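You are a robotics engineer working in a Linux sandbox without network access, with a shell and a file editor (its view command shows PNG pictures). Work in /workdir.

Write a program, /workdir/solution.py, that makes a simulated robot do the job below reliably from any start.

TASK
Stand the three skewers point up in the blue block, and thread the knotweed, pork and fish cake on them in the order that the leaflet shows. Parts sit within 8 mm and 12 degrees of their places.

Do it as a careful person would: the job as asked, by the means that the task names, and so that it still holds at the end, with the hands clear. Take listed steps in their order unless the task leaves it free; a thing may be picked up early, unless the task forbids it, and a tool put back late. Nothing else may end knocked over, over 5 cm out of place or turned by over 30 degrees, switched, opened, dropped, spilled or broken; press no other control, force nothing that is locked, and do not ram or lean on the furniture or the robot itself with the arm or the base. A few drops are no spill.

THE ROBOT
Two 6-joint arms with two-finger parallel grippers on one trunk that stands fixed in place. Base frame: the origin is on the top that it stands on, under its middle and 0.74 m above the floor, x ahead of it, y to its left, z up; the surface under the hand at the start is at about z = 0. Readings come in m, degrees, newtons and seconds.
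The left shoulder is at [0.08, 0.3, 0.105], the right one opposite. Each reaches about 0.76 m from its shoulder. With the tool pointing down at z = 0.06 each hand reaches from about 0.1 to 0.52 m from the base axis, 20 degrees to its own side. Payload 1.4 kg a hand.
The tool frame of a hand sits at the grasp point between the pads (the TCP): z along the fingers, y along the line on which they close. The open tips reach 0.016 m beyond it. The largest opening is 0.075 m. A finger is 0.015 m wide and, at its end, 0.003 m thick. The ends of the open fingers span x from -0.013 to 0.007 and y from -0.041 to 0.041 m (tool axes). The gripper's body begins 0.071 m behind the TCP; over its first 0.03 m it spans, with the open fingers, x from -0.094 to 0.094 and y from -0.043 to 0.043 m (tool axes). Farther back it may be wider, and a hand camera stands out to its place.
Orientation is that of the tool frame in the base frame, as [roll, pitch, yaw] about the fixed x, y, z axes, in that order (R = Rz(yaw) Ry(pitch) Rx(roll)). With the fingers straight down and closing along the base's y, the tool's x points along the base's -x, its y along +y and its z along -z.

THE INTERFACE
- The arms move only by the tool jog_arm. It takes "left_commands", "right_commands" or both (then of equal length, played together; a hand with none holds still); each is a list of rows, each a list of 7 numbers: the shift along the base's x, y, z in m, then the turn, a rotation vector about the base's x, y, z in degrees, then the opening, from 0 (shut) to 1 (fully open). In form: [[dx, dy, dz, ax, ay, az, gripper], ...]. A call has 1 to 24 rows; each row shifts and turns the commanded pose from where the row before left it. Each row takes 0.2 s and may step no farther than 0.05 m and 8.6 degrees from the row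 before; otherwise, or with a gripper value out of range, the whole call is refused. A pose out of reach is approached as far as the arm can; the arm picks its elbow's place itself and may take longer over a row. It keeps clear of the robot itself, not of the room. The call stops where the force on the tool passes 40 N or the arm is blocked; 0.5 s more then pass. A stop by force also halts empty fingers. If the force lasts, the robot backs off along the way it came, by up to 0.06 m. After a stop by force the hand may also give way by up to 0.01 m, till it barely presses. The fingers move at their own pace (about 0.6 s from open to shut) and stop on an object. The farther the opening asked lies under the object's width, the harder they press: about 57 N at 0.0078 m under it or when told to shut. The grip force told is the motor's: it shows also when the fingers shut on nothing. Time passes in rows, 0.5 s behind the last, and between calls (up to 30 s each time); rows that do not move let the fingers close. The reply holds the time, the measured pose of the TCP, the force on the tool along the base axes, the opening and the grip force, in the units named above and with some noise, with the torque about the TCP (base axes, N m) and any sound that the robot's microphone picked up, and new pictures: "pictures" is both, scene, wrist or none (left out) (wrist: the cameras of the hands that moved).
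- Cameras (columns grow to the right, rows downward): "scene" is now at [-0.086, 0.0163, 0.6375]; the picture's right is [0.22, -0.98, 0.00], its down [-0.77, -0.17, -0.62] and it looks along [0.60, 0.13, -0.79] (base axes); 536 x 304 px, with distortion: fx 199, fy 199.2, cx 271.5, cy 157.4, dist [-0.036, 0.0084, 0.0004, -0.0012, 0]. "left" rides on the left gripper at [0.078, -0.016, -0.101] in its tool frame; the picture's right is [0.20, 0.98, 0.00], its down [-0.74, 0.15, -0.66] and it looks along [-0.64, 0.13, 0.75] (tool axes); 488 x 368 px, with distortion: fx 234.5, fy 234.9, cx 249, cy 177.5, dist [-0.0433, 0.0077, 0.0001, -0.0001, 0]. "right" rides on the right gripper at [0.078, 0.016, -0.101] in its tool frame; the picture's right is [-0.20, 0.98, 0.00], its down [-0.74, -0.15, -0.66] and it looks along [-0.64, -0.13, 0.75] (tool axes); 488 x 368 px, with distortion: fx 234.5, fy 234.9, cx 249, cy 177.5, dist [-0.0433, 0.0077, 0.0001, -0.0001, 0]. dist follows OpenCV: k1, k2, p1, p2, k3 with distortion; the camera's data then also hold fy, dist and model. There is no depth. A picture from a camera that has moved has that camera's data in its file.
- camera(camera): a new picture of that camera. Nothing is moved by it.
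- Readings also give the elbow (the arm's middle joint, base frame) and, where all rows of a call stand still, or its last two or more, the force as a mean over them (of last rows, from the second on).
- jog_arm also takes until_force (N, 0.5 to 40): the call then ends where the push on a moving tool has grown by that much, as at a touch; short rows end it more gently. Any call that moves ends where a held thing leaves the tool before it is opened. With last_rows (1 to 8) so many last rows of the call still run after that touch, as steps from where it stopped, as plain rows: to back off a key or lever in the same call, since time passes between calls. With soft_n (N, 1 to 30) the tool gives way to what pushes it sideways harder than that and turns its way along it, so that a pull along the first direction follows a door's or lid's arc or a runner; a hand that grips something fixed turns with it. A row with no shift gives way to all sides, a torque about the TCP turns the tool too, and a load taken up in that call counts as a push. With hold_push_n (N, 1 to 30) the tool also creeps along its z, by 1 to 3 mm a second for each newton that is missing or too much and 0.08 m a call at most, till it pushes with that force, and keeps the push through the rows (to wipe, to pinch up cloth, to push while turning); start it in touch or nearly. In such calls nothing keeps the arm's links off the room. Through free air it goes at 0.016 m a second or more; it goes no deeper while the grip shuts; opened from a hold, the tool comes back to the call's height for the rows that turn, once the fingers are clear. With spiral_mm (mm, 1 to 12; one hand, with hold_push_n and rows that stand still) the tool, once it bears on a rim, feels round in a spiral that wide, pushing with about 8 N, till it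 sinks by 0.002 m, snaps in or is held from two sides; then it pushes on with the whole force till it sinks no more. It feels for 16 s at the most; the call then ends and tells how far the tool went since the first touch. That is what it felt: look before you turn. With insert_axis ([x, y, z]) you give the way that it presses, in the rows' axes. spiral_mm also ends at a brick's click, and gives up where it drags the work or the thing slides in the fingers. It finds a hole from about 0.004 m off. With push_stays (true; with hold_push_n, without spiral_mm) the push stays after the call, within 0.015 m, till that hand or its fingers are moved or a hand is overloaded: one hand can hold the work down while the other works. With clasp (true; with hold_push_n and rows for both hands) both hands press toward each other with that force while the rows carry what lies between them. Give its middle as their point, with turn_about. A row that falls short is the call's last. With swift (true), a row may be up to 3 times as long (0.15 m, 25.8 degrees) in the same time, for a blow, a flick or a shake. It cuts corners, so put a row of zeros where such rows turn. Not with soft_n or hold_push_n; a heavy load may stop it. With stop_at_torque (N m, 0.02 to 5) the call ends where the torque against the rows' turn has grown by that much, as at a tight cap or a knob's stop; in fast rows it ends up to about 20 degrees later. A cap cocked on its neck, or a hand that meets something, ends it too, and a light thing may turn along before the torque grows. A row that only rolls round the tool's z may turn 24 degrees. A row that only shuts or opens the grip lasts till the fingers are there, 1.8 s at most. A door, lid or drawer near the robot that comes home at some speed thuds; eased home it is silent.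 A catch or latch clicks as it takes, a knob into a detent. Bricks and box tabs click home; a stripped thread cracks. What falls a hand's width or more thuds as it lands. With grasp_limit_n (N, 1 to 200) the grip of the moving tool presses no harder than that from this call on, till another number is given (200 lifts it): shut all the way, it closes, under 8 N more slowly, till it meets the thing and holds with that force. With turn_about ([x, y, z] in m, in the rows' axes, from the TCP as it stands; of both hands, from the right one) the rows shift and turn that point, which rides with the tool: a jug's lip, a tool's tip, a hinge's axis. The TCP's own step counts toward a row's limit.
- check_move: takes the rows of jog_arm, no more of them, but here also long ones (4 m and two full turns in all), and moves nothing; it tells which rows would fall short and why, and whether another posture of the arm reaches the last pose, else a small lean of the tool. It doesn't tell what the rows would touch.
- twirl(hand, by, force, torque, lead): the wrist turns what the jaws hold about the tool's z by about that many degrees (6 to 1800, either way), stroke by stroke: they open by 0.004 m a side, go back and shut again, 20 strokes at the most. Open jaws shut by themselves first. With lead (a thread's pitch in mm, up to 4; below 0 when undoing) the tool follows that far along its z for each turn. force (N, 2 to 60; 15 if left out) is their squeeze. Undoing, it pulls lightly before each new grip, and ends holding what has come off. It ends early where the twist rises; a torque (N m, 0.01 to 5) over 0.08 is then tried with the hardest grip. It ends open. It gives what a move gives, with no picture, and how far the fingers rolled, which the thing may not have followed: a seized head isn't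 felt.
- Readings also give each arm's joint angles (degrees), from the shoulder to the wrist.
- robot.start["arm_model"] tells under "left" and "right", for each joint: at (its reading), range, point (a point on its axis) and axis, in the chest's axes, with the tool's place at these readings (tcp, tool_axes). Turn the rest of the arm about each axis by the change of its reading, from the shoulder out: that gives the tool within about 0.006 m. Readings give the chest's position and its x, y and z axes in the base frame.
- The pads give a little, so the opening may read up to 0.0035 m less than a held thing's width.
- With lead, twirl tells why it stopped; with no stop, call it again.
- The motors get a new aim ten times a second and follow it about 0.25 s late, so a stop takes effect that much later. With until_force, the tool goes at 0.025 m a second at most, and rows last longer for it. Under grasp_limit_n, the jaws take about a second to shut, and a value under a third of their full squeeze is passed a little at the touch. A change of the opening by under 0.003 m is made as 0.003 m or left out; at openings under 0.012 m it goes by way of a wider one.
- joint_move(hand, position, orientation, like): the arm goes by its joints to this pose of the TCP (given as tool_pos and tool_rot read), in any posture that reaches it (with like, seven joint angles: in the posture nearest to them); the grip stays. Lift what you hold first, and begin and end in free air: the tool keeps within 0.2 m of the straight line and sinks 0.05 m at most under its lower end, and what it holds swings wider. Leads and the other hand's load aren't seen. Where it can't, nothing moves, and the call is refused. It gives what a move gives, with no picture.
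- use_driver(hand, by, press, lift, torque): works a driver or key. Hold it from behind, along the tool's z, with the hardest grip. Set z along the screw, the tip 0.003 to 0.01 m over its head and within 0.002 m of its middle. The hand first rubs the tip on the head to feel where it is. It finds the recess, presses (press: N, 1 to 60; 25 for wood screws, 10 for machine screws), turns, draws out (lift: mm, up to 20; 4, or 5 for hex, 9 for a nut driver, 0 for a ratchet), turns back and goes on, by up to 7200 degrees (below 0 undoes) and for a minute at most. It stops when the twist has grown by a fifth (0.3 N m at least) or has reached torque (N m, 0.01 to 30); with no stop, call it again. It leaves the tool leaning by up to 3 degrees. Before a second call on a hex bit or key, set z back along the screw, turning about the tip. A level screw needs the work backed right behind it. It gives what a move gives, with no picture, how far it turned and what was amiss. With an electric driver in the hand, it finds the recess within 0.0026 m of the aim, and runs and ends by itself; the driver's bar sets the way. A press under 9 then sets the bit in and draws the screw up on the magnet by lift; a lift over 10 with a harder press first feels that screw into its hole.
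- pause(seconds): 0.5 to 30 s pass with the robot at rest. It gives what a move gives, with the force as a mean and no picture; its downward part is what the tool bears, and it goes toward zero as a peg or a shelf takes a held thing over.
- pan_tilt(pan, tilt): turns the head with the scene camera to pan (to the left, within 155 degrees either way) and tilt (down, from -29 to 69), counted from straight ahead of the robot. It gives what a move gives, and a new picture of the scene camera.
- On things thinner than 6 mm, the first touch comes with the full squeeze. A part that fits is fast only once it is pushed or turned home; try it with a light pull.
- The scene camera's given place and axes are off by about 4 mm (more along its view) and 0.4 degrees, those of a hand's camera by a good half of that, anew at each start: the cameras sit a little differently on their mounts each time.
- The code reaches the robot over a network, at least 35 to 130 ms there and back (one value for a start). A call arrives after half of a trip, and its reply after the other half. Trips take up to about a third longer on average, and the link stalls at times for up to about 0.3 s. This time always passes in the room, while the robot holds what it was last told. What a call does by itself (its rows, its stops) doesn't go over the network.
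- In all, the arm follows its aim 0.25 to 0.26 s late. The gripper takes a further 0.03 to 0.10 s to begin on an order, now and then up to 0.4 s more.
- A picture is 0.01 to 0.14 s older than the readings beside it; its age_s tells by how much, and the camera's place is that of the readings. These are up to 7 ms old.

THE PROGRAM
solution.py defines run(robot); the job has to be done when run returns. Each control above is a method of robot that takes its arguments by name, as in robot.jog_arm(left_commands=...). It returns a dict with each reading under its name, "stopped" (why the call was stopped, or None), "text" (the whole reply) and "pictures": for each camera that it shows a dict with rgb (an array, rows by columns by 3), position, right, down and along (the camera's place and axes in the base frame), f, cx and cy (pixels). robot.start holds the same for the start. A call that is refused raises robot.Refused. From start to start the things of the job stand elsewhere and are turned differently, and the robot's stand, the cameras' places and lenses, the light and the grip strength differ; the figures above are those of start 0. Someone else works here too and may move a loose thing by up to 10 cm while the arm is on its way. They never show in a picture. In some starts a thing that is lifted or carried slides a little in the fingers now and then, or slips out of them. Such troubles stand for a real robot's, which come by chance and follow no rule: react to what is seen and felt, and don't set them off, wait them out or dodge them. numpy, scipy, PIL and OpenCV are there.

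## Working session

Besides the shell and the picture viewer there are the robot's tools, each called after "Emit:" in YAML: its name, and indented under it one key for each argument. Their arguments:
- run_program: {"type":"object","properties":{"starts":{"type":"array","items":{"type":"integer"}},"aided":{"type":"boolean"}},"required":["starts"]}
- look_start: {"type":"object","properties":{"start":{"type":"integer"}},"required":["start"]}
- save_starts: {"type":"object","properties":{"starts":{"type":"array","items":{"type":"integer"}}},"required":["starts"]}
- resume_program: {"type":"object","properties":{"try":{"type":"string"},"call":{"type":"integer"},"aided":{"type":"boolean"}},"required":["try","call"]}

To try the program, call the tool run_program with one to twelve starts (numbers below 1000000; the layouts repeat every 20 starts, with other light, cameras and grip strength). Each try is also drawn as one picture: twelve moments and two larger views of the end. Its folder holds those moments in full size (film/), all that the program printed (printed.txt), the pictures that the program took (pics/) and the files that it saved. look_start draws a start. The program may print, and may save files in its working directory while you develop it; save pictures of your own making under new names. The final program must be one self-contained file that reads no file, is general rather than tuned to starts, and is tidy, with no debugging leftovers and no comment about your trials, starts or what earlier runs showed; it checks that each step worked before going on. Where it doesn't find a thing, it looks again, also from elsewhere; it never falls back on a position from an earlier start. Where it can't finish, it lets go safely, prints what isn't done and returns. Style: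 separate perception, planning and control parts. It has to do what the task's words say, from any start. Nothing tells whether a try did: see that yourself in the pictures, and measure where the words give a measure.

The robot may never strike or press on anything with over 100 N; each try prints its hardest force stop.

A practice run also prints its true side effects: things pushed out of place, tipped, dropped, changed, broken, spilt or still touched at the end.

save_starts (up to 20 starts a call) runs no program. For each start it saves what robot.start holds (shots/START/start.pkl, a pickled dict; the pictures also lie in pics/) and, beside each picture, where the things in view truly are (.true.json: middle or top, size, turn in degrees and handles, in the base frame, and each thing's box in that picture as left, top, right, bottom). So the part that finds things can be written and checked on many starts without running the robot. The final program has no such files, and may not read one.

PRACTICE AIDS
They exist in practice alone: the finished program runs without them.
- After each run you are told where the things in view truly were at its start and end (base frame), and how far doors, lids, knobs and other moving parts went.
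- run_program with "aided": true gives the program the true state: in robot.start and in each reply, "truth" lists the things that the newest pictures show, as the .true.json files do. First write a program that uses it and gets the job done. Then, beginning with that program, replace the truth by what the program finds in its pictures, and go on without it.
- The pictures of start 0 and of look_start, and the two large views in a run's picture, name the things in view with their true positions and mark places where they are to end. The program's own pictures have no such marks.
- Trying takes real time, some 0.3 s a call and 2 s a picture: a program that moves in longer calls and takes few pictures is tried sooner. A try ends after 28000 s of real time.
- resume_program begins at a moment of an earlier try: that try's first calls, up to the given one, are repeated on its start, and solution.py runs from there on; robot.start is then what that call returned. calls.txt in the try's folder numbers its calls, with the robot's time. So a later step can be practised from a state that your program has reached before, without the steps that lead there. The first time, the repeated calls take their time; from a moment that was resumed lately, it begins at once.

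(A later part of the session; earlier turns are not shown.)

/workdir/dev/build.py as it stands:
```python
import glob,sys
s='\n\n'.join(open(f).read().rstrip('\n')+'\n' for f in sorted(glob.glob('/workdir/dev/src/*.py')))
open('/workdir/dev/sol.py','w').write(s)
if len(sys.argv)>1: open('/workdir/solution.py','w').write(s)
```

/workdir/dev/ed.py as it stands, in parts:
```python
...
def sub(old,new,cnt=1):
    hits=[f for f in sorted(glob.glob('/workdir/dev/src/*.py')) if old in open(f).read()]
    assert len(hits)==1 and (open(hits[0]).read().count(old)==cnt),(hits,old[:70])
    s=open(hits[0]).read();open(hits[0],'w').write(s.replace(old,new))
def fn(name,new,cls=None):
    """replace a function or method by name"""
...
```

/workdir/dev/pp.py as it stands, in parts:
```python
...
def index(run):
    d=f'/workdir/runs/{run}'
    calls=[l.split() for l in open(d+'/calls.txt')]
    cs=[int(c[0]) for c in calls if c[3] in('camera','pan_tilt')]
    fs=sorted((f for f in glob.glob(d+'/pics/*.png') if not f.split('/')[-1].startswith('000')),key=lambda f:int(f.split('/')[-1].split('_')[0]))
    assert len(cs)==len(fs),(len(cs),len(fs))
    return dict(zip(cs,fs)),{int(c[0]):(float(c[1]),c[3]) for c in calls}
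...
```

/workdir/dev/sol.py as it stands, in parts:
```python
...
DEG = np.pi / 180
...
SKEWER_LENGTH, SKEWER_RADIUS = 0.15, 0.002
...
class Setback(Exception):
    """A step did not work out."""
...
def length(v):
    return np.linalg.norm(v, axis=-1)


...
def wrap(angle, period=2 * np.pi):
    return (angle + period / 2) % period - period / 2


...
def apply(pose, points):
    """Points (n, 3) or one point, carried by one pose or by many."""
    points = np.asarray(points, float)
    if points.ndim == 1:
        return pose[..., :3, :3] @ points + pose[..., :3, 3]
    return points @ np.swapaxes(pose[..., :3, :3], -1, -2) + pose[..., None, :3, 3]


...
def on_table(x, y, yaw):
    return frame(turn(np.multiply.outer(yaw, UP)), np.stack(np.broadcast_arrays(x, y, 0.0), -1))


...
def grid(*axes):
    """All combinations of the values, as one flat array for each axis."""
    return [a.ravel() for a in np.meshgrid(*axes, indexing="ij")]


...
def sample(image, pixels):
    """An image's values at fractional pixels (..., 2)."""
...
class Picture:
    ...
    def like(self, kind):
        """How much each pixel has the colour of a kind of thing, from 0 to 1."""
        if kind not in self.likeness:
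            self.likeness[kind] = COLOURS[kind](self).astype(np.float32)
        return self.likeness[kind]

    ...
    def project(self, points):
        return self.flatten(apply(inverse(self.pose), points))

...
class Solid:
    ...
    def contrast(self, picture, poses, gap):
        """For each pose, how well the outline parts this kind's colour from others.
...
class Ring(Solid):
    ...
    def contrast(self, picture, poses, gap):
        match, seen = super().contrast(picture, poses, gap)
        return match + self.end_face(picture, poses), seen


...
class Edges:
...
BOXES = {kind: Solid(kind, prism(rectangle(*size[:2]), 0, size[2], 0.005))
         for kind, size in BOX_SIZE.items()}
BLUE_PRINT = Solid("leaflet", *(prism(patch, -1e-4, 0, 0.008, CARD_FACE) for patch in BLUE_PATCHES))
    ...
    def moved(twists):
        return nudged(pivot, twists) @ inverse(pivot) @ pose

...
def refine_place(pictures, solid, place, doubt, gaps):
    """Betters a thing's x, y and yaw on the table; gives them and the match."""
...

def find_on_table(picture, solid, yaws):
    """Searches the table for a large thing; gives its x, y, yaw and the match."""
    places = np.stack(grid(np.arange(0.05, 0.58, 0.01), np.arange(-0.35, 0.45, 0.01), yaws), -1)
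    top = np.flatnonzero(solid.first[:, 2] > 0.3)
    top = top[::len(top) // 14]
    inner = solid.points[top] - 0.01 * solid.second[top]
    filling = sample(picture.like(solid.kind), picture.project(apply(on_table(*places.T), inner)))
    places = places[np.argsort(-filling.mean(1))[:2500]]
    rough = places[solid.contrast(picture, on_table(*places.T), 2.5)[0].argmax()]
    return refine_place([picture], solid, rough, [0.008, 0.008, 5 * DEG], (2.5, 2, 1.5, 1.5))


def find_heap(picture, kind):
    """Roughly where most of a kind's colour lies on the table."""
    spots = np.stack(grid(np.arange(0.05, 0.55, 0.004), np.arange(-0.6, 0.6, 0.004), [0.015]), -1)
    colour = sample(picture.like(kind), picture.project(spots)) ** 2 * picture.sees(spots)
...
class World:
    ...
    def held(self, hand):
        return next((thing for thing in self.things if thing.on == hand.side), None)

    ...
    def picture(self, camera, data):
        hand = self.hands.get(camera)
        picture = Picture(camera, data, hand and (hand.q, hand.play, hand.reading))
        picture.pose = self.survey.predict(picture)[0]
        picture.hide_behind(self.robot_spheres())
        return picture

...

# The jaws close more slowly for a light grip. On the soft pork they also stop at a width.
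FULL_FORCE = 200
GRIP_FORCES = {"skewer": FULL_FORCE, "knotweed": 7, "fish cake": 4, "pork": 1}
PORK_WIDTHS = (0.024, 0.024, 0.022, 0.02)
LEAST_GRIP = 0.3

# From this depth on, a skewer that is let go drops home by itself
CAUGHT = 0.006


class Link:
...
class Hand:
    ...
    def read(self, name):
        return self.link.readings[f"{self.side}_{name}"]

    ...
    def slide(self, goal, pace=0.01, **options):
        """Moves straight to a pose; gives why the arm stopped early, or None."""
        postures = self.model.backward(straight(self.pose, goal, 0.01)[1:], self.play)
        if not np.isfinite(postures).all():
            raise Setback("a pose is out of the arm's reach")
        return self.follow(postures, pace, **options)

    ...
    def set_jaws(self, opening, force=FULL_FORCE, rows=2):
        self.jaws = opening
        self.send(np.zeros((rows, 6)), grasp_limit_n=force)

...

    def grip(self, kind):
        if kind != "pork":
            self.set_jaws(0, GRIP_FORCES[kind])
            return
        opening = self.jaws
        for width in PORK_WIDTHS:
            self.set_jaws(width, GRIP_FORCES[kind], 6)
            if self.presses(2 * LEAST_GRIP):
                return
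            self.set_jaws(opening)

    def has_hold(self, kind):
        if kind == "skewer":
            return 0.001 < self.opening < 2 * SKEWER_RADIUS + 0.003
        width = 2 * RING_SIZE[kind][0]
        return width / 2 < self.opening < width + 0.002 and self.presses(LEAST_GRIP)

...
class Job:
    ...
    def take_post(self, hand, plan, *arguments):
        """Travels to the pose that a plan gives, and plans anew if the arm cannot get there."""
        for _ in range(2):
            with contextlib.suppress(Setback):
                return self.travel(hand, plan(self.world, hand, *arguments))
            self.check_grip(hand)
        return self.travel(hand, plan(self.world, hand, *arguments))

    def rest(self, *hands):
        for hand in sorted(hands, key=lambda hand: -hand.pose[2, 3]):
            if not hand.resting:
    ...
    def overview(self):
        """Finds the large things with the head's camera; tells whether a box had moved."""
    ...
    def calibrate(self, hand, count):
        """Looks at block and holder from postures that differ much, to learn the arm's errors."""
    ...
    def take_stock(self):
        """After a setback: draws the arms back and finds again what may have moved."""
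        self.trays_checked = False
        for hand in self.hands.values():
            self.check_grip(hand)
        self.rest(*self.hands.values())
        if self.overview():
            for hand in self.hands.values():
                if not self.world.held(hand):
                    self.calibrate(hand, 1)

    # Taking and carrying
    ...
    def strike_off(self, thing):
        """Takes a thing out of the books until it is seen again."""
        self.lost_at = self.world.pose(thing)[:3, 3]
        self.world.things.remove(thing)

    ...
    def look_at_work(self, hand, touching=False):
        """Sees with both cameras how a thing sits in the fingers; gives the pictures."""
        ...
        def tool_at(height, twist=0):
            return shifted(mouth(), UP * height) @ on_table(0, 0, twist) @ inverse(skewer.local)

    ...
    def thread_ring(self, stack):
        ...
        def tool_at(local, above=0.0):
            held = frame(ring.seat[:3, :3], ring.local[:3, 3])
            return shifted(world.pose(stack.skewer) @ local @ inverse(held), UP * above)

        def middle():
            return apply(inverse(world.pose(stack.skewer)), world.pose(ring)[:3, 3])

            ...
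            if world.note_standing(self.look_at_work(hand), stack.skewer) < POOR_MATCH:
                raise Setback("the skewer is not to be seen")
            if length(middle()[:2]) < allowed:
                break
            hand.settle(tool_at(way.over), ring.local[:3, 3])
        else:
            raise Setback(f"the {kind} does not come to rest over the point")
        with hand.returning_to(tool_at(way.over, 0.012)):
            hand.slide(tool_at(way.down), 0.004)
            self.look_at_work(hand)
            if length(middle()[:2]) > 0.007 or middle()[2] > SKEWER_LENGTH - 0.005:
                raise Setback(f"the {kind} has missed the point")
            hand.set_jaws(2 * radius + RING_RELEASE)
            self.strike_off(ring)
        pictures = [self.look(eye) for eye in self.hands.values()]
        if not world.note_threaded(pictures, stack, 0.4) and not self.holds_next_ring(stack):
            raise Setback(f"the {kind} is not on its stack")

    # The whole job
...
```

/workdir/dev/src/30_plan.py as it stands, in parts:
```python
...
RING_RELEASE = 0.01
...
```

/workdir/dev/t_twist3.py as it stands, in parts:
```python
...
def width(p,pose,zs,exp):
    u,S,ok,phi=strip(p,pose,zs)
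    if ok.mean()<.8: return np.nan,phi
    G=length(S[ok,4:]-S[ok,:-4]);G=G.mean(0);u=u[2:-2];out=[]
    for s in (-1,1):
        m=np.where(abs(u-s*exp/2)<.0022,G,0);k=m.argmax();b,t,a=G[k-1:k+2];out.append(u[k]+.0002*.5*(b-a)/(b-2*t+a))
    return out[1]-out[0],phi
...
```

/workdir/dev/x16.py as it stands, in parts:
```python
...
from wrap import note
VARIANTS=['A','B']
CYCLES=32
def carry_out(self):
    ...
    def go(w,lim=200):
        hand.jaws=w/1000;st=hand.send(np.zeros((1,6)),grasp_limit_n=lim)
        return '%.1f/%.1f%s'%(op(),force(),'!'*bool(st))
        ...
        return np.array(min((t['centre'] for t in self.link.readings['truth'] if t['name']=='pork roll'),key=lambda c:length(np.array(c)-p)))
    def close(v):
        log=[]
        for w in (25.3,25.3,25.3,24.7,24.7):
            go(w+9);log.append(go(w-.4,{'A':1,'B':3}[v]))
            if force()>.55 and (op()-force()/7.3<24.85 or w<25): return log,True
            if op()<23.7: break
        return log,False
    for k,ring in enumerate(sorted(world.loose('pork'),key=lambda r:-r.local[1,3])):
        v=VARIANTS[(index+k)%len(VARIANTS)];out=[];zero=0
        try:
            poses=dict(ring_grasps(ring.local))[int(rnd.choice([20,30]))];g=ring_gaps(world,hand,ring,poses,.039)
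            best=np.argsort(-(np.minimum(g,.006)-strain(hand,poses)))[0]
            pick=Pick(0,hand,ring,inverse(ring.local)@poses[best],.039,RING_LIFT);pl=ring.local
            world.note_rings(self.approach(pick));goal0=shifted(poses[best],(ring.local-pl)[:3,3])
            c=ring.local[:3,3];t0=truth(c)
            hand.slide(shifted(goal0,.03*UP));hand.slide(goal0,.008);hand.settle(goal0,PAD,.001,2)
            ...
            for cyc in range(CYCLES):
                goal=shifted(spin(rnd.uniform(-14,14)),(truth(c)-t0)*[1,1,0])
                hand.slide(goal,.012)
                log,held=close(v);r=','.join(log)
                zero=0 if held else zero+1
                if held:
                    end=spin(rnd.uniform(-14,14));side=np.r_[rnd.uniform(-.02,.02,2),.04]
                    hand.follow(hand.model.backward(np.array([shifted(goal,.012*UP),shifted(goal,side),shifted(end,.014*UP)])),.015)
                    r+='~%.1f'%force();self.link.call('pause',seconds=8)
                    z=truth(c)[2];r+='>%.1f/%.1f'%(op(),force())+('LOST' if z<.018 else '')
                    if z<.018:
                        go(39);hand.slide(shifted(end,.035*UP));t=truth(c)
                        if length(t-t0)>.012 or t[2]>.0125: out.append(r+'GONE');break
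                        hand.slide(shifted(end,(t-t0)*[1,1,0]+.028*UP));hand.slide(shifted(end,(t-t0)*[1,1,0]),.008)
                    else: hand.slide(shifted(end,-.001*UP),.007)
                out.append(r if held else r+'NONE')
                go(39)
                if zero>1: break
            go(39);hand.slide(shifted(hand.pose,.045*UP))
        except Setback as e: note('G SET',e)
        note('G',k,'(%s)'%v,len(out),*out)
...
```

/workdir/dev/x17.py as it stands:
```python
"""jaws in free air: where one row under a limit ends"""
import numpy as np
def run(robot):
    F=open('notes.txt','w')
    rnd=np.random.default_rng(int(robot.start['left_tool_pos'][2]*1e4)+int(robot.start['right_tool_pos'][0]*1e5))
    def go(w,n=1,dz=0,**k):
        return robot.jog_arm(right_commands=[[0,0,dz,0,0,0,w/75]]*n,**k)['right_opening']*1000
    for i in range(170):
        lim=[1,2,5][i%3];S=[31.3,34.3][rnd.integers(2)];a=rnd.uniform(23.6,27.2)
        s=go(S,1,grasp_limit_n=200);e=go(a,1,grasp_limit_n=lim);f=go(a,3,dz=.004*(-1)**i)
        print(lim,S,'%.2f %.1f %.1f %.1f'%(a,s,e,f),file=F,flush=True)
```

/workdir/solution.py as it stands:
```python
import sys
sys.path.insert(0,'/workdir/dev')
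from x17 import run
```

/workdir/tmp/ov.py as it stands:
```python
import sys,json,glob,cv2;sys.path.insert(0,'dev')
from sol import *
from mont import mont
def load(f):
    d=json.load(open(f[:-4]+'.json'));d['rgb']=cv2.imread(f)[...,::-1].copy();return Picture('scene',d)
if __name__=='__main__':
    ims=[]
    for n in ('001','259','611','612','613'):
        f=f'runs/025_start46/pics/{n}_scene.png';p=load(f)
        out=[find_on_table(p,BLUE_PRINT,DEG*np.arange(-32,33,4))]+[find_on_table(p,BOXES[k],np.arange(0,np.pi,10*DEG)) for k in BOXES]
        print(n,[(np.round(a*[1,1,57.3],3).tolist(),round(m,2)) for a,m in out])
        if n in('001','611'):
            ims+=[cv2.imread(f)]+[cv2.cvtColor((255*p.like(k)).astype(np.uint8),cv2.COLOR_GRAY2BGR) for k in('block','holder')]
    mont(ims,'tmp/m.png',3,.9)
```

View /workdir/tmp/m.png

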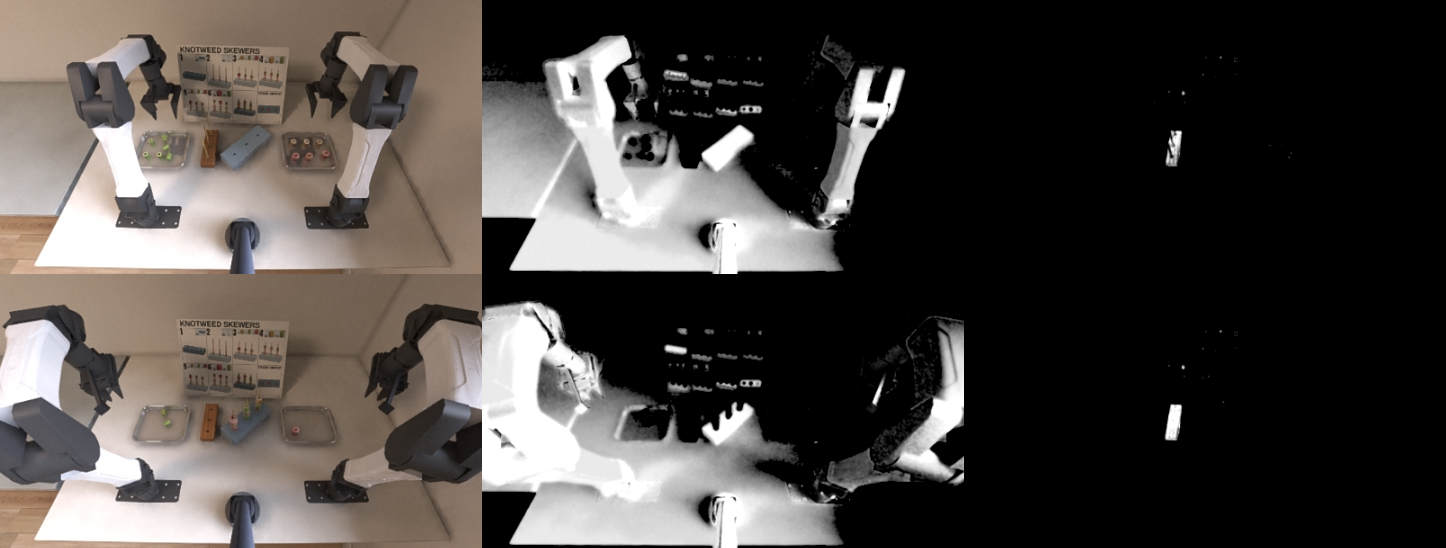

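```bash
cd /workdir; export OPENBLAS_NUM_THREADS=1; ls shots | tr '\n' ' '; cat dev/ed.py; cat > tmp/ov2.py <<'E'
import sys,json,glob,cv2;sys.path.insert(0,'dev');sys.path.insert(0,'tmp')
from sol import *
from ov import load
def rank(picture,solid,yaws,best,wts):
    places = np.stack(grid(np.arange(0.05, 0.58, 0.01), np.arange(-0.35, 0.45, 0.01), yaws), -1)
    top = np.flatnonzero(solid.first[:, 2] > 0.3)
    top = top[::len(top) // 14]
    P=on_table(*places.T)
    f=lambda d:sample(picture.like(solid.kind), picture.project(apply(P, solid.points[top] + d * solid.second[top]))).mean(1)
    i,o=f(-.01),f(.02);out=[]
    cand=np.unique(np.concatenate([np.argsort(-(i-w*o))[:2500] for w in wts]))
    c=solid.contrast(picture,P[cand],2.5)[0];b=places[cand[c.argmax()]]
    d=places-b;d[:,2]=wrap(d[:,2],np.pi);near=length(d*[1,1,.06])<.0125
    return c.max(),[int(((i-w*o)>(i-w*o)[near].max()).sum()) for w in wts]
fs=sorted(glob.glob('shots/*/pics/*scene.png'))
for r in glob.glob('runs/02[35]_*'):
    g=sorted(glob.glob(r+'/pics/*scene.png'));fs+=g[1:2]+g[3:5]
fs=fs[int(sys.argv[1])::2];R=[]
for f in fs:
    p=load(f);row=[rank(p,BLUE_PRINT,DEG*np.arange(-32,33,4),None,(0,.5,1))]+[rank(p,BOXES[k],np.arange(0,np.pi,10*DEG),None,(0,.5,1)) for k in BOXES]
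    R.append([[m,*r] for m,r in row])
    if max(max(r) for m,r in row)>300 or min(m for m,r in row)<.28: print(f,[(round(m,2),r) for m,r in row])
R=np.array(R);print(len(R),R.min(0)[:,0].round(2),R.max(0)[:,1:].tolist())
E
python3 tmp/ov2.py 0 & python3 tmp/ov2.py 1; wait
```

```text
0 1 10 11 12 13 14 15 16 17 18 19 2 3 4 46 47 48 49 5 50 6 7 8 9 import glob
def sub(old,new,cnt=1):
    hits=[f for f in sorted(glob.glob('/workdir/dev/src/*.py')) if old in open(f).read()]
    assert len(hits)==1 and (open(hits[0]).read().count(old)==cnt),(hits,old[:70])
    s=open(hits[0]).read();open(hits[0],'w').write(s.replace(old,new))
def fn(name,new,cls=None):
    """replace a function or method by name"""
    import ast
    for f in sorted(glob.glob('/workdir/dev/src/*.py')):
        s=open(f).read();t=ast.parse(s)
        body=t.body if cls is None else next((n.body for n in t.body if isinstance(n,ast.ClassDef) and n.name==cls),[])
        for n in body:
            if isinstance(n,(ast.FunctionDef,ast.ClassDef)) and n.name==name:
                L=s.split('\n');a=min([n.lineno]+[d.lineno for d in n.decorator_list])-1;b=n.end_lineno
                if not new:
                    while b<len(L)-1 and not L[b].strip(): b+=1
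                L[a:b]=new.strip('\n').split('\n') if new else []
                open(f,'w').write('\n'.join(L));return
    raise KeyError(name)
32 [0.37 0.51 0.52] [[160.0, 10.0, 2.0], [155.0, 4.0, 4.0], [2.0, 2.0, 2.0]]
runs/025_start46/pics/611_scene.png [(np.float64(0.72), [0, 0, 0]), (np.float64(0.44), [7513, 1, 1]), (np.float64(0.75), [0, 0, 0])]
33 [0.58 0.44 0.49] [[1.0, 1.0, 2.0], [7513.0, 4.0, 4.0], [4.0, 3.0, 3.0]]
```

```bash
cd /workdir/dev; python3 - <<'E'
from ed import *
fn('find_on_table','''
def find_on_table(picture, solid, yaws):
    """Searches the table for a large thing; gives its x, y, yaw and the match."""
    places = np.stack(grid(np.arange(0.05, 0.58, 0.01), np.arange(-0.35, 0.45, 0.01), yaws), -1)
    top = np.flatnonzero(solid.first[:, 2] > 0.3)
    top = top[::len(top) // 14]

    def colour(outward):
        points = apply(on_table(*places.T), solid.points[top] + outward * solid.second[top])
        return sample(picture.like(solid.kind), picture.project(points)).mean(1)

    places = places[np.argsort(0.6 * colour(0.02) - colour(-0.01))[:2500]]
    rough = places[solid.contrast(picture, on_table(*places.T), 2.5)[0].argmax()]
    return refine_place([picture], solid, rough, [0.008, 0.008, 5 * DEG], (2.5, 2, 1.5, 1.5))
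''')
sub('''        if self.overview():
            for hand in self.hands.values():
                if not self.world.held(hand):
                    self.calibrate(hand, 1)
''','''        with contextlib.suppress(Setback):
            if not self.overview():
                return
        for hand in self.hands.values():
            if not self.world.held(hand):
                self.calibrate(hand, 1)
''')
sub('''        """After a setback: draws the arms back and finds again what may have moved."""
''','''        """After a setback: draws the arms back and finds again what may have moved.

        The hands take a closer look unless the head sees everything where it was.
        """
''')
sub('''# The jaws close more slowly for a light grip. On the soft pork they also stop at a width.
FULL_FORCE = 200
GRIP_FORCES = {"skewer": FULL_FORCE, "knotweed": 7, "fish cake": 4, "pork": 1}
PORK_WIDTHS = (0.024, 0.024, 0.022, 0.02)
LEAST_GRIP = 0.3
''','''FULL_FORCE = 200
GRIP_FORCES = {"skewer": FULL_FORCE, "knotweed": 7, "fish cake": 4, "pork": 1}
LEAST_GRIP = 0.3

# Under a force limit the jaws close in steps of 3 mm, and a step may overrun the limit. On the
# soft pork they make three steps, from such an opening that the last ends just under its width.
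PORK_OPENINGS = (0.034, 0.034, 0.034, 0.034, 0.0336, 0.0336, 0.033, 0.032, 0.031)
THREE_STEPS, SNUG_PORK = 0.0086, 0.0248
''')
fn('grip','''
    def grip(self, kind):
        if kind != "pork":
            self.set_jaws(0, GRIP_FORCES[kind])
            return
        for attempt, opening in enumerate(PORK_OPENINGS):
            self.set_jaws(opening)
            self.set_jaws(opening - THREE_STEPS, GRIP_FORCES[kind], 1)
            snug = self.opening < SNUG_PORK or attempt > 3
            if snug and self.read("grasp_force") > 2 * LEAST_GRIP:
                return
''','Hand')
sub('''            hand.slide(tool_at(way.down), 0.004)
            self.look_at_work(hand)
            if length(middle()[:2]) > 0.007 or middle()[2] > SKEWER_LENGTH - 0.005:
                raise Setback(f"the {kind} has missed the point")
            hand.set_jaws(2 * radius + RING_RELEASE)
            self.strike_off(ring)
''','''            hand.slide(tool_at(way.down), 0.004)
            # A ring on the point is let go however it sits: drawn back, it could take the skewer
            with contextlib.suppress(Setback):
                self.look_at_work(hand)
            if world.held(hand):
                if length(middle()[:2]) > 0.007 or middle()[2] > SKEWER_LENGTH - 0.005:
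                    raise Setback(f"the {kind} has missed the point")
                self.strike_off(ring)
            hand.set_jaws(2 * radius + RING_RELEASE)
''')
E
cd ..; python3 dev/build.py; sed -n 1,14p dev/src/30_plan.py; sed -n 430,536p dev/src/30_plan.py
```

```text
# =========================================================================================
# Planning
# =========================================================================================

SKEWER_OPENING = 0.026
OVER_POINT = SKEWER_LENGTH + 0.032
RING_RELEASE = 0.01
RING_LIFT = 0.045
JOINT_REACH = np.array([0.4, 0.4, 0.35, 0.2, 0.18, 0.1])
UNFIT = -1.0

# How far an arm keeps from things on its way, before and after its errors are known
WIDE_MARGIN, MARGIN = 0.043, 0.025



def plan_threading(world, hand, stack, kind, grasp):
    """The best way to put a ring on a stack, given the tool's pose in the ring's frame."""
    radius, height = RING_SIZE[kind]
    skewer = world.pose(stack.skewer)
    levels = np.linspace(SKEWER_LENGTH + height / 2 + 0.01, stack.top() + height / 2 + 0.002, 20)
    spin, flip = grid(DEG * np.arange(0, 360, 10), [0, np.pi])
    rings = on_table(0, 0, spin) @ frame(turn(np.outer(flip, [1, 0, 0])), levels[0] * UP)
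    space = Space(hand, obstacles(world), 2 * radius + RING_RELEASE)
    rings = rings[space.gaps(skewer @ rings @ grasp, (0, 0.015)) > 0.006]
    if not len(rings):
        return Threading(UNFIT, None, None)
    ways = shifted(rings[:, None], np.outer(levels - levels[0], UP))
    gaps = space.gaps((skewer @ ways @ grasp).reshape(-1, 4, 4)).reshape(len(rings), -1)
    gaps = np.minimum.accumulate(gaps, 1)
    reached = (gaps > 0.004).sum(1) - 1
    rating = -0.15 * (levels[reached] - levels[-1]) - strain(hand, skewer @ rings @ grasp)
    rating += 0.5 * np.minimum(gaps[np.arange(len(rings)), reached // 2], 0.01)
    rating[levels[reached] > max(SKEWER_LENGTH - height, levels[-1] + 0.01)] = UNFIT
    best = rating.argmax()
    return Threading(rating[best], rings[best], ways[best, reached[best]])


def plan_held_threading(world, hand, stack):
    ring = world.held(hand)
    options = [plan_threading(world, hand, stack, ring.kind, inverse(ring.seat))]
    return best_of(options if ring.match > POOR_MATCH else [],
                   f"the {ring.kind} cannot be threaded as it is held")


def ring_grasps(pose):
    """For each way of holding a ring that stands or lies, the tool poses that give it.

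    The slanted ways for a standing ring are for skewers that cannot be reached otherwise.
    """
    if is_standing(pose):
        azimuths, above = DEG * np.arange(0, 360, 6), 0.004
        tilts = (-30, -20, -10, 0, 10, 20, 30, 38, 45)
    else:
        azimuths = heading(pose[:3, 2]) + np.add(*grid([0, np.pi], DEG * np.array([0, -8, 8])))
        tilts, above = (-30, -20, -10, 0, 10), 0.002
    for tilt in tilts:
        yield tilt, tool_pose(pose[:3, 3] + UP * above, azimuths, tilt * DEG) @ frame(origin=-PAD)


def ring_gaps(world, hand, ring, poses, opening):
    """The gaps on the way down to a loose ring; the fingers may come close to the table."""
    around = obstacles(world, [ring])[1:] + [cuboid(np.eye(4), (-1, -1, -1), (1, 1, -0.004))]
    return Space(hand, around, opening).gaps(poses, (0, 0.015, RING_LIFT))


def plan_ring_pick(world, stack, kind):
    """The best way to take a ring of a kind so that it can be threaded on a stack.

    Where there is no other way, a finger may brush a neighbour or the tray's rim, or the ring
    is taken only to be set down in a better place.
    """
    options, threadings = [], {}
    for hand, ring in itertools.product(world.hands.values(), world.supply(kind)):
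        standing = is_standing(ring.local)
        merit = 0.01 * standing + 0.02 * min(ring.match - 0.6, 0)
        merit += 0.01 * np.clip(OUTWARD[hand.side] * ring.local[1, 3] / 0.1, -1, 0)
        for (tilt, poses), slack in itertools.product(ring_grasps(ring.local), (0.012, 0.007)):
            opening = 2 * RING_SIZE[kind][0] + slack
            gaps = ring_gaps(world, hand, ring, poses, opening)
            ease = np.minimum(gaps, 0.005) + 8 * np.minimum(gaps, 0) + slack / 3
            ease -= strain(hand, poses) + 0.02 * abs(poses[:, :3, 1] @ ring.local[:3, 2])
            if gaps[ease.argmax()] > -0.006:
                grasp, style = inverse(ring.local) @ poses[ease.argmax()], (hand, standing, tilt)
                if style not in threadings:
                    held = inverse(seated(kind, inverse(grasp)))
                    threadings[style] = plan_threading(world, hand, stack, kind, held).rating
                rating = merit + ease.max() + max(threadings[style], -0.2)
                rating -= 0.002 * standing * max(abs(tilt - 10) - 20, 0)
                options.append(Pick(rating, hand, ring, grasp, opening, RING_LIFT))
    return best_of(options, f"no {kind} can be taken for its skewer")


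def plan_set_down(world, hand):
    """The tool's pose at which to let go of a ring: in a roomy part of a tray, for both hands."""
    ring = world.held(hand)
    radius, height = RING_SIZE[ring.kind]
    pose = ring.source @ ring.seat
    rest = FLOOR + (height / 2 if is_standing(pose) else radius)
    level = frame(pose[:3, :3], rest * UP) @ inverse(ring.seat)
    spots = on_table(*grid(np.linspace(-0.07, 0.07, 9), np.linspace(-0.05, 0.05, 7),
                           DEG * np.arange(0, 360, 20)))
    poses = np.vstack([tray @ spots @ level for tray in world.trays.values()])
    shoulders = np.array([each.model.chain.points[0] for each in world.hands.values()])
    reach = length((poses[:, None, :3, 3] - shoulders)[..., :2])
    awkward = reach.max(1) + 2 * np.maximum(0.21 - reach.min(1), 0)
    space = Space(hand, obstacles(world)[1:], 2 * radius + RING_RELEASE,
                  np.r_[ring.seat[:3, 3], 0.02])
    gaps = space.gaps(poses, (0, RING_LIFT))
    return poses[(np.minimum(gaps, 0.008) - 0.05 * awkward - strain(hand, poses)).argmax()]


def adjust_ring_pick(world, pick, planned):
    """The tool's pose for a ring that was seen anew; None if that calls for another plan."""
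    seen = pick.thing.local
    swing = 0 if is_standing(seen) else wrap(heading(seen[:3, 2]) - heading(planned[:3, 2]), np.pi)
    shift = (seen - planned)[:3, 3]
    goals = np.array([planned, nudged(planned, np.r_[swing * UP, shift])]) @ pick.grasp
    before, after = ring_gaps(world, pick.hand, pick.thing, goals, pick.opening)
    alike = is_standing(seen) == is_standing(planned) and abs(swing) < 20 * DEG
    return goals[1] if alike and after > min(max(before, -0.006), 0) - 0.002 else None
```

```bash
cd /workdir; python3 - <<'E'
s=open('dev/x16.py').read()
s=s.replace("VARIANTS=['A','B']","VARIANTS=['A']").replace("CYCLES=32","CYCLES=22").replace("seconds=8","seconds=5")
a=s.index("    def close(v):");b=s.index("    for k,ring in enumerate")
s=s[:a]+"""    def close(v):
        log=[];old=hand.set_jaws
        def spy(o,f=200,rows=2):
            old(o,f,rows)
            if f<100: log.append('%.1f/%.1f'%(op(),force()))
        hand.set_jaws=spy;hand.grip('pork');del hand.set_jaws
        return log,hand.has_hold('pork')
"""+s[b:]
s=s.replace("                go(39)\n                if zero>1","                go(float(rnd.choice([34,39])))\n                if zero>1")
open('dev/x18.py','w').write(s)
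E
printf "import sys\nsys.path.insert(0,'/workdir/dev')\nfrom x18 import run\n" > solution.py
```

```text
(no output)
```

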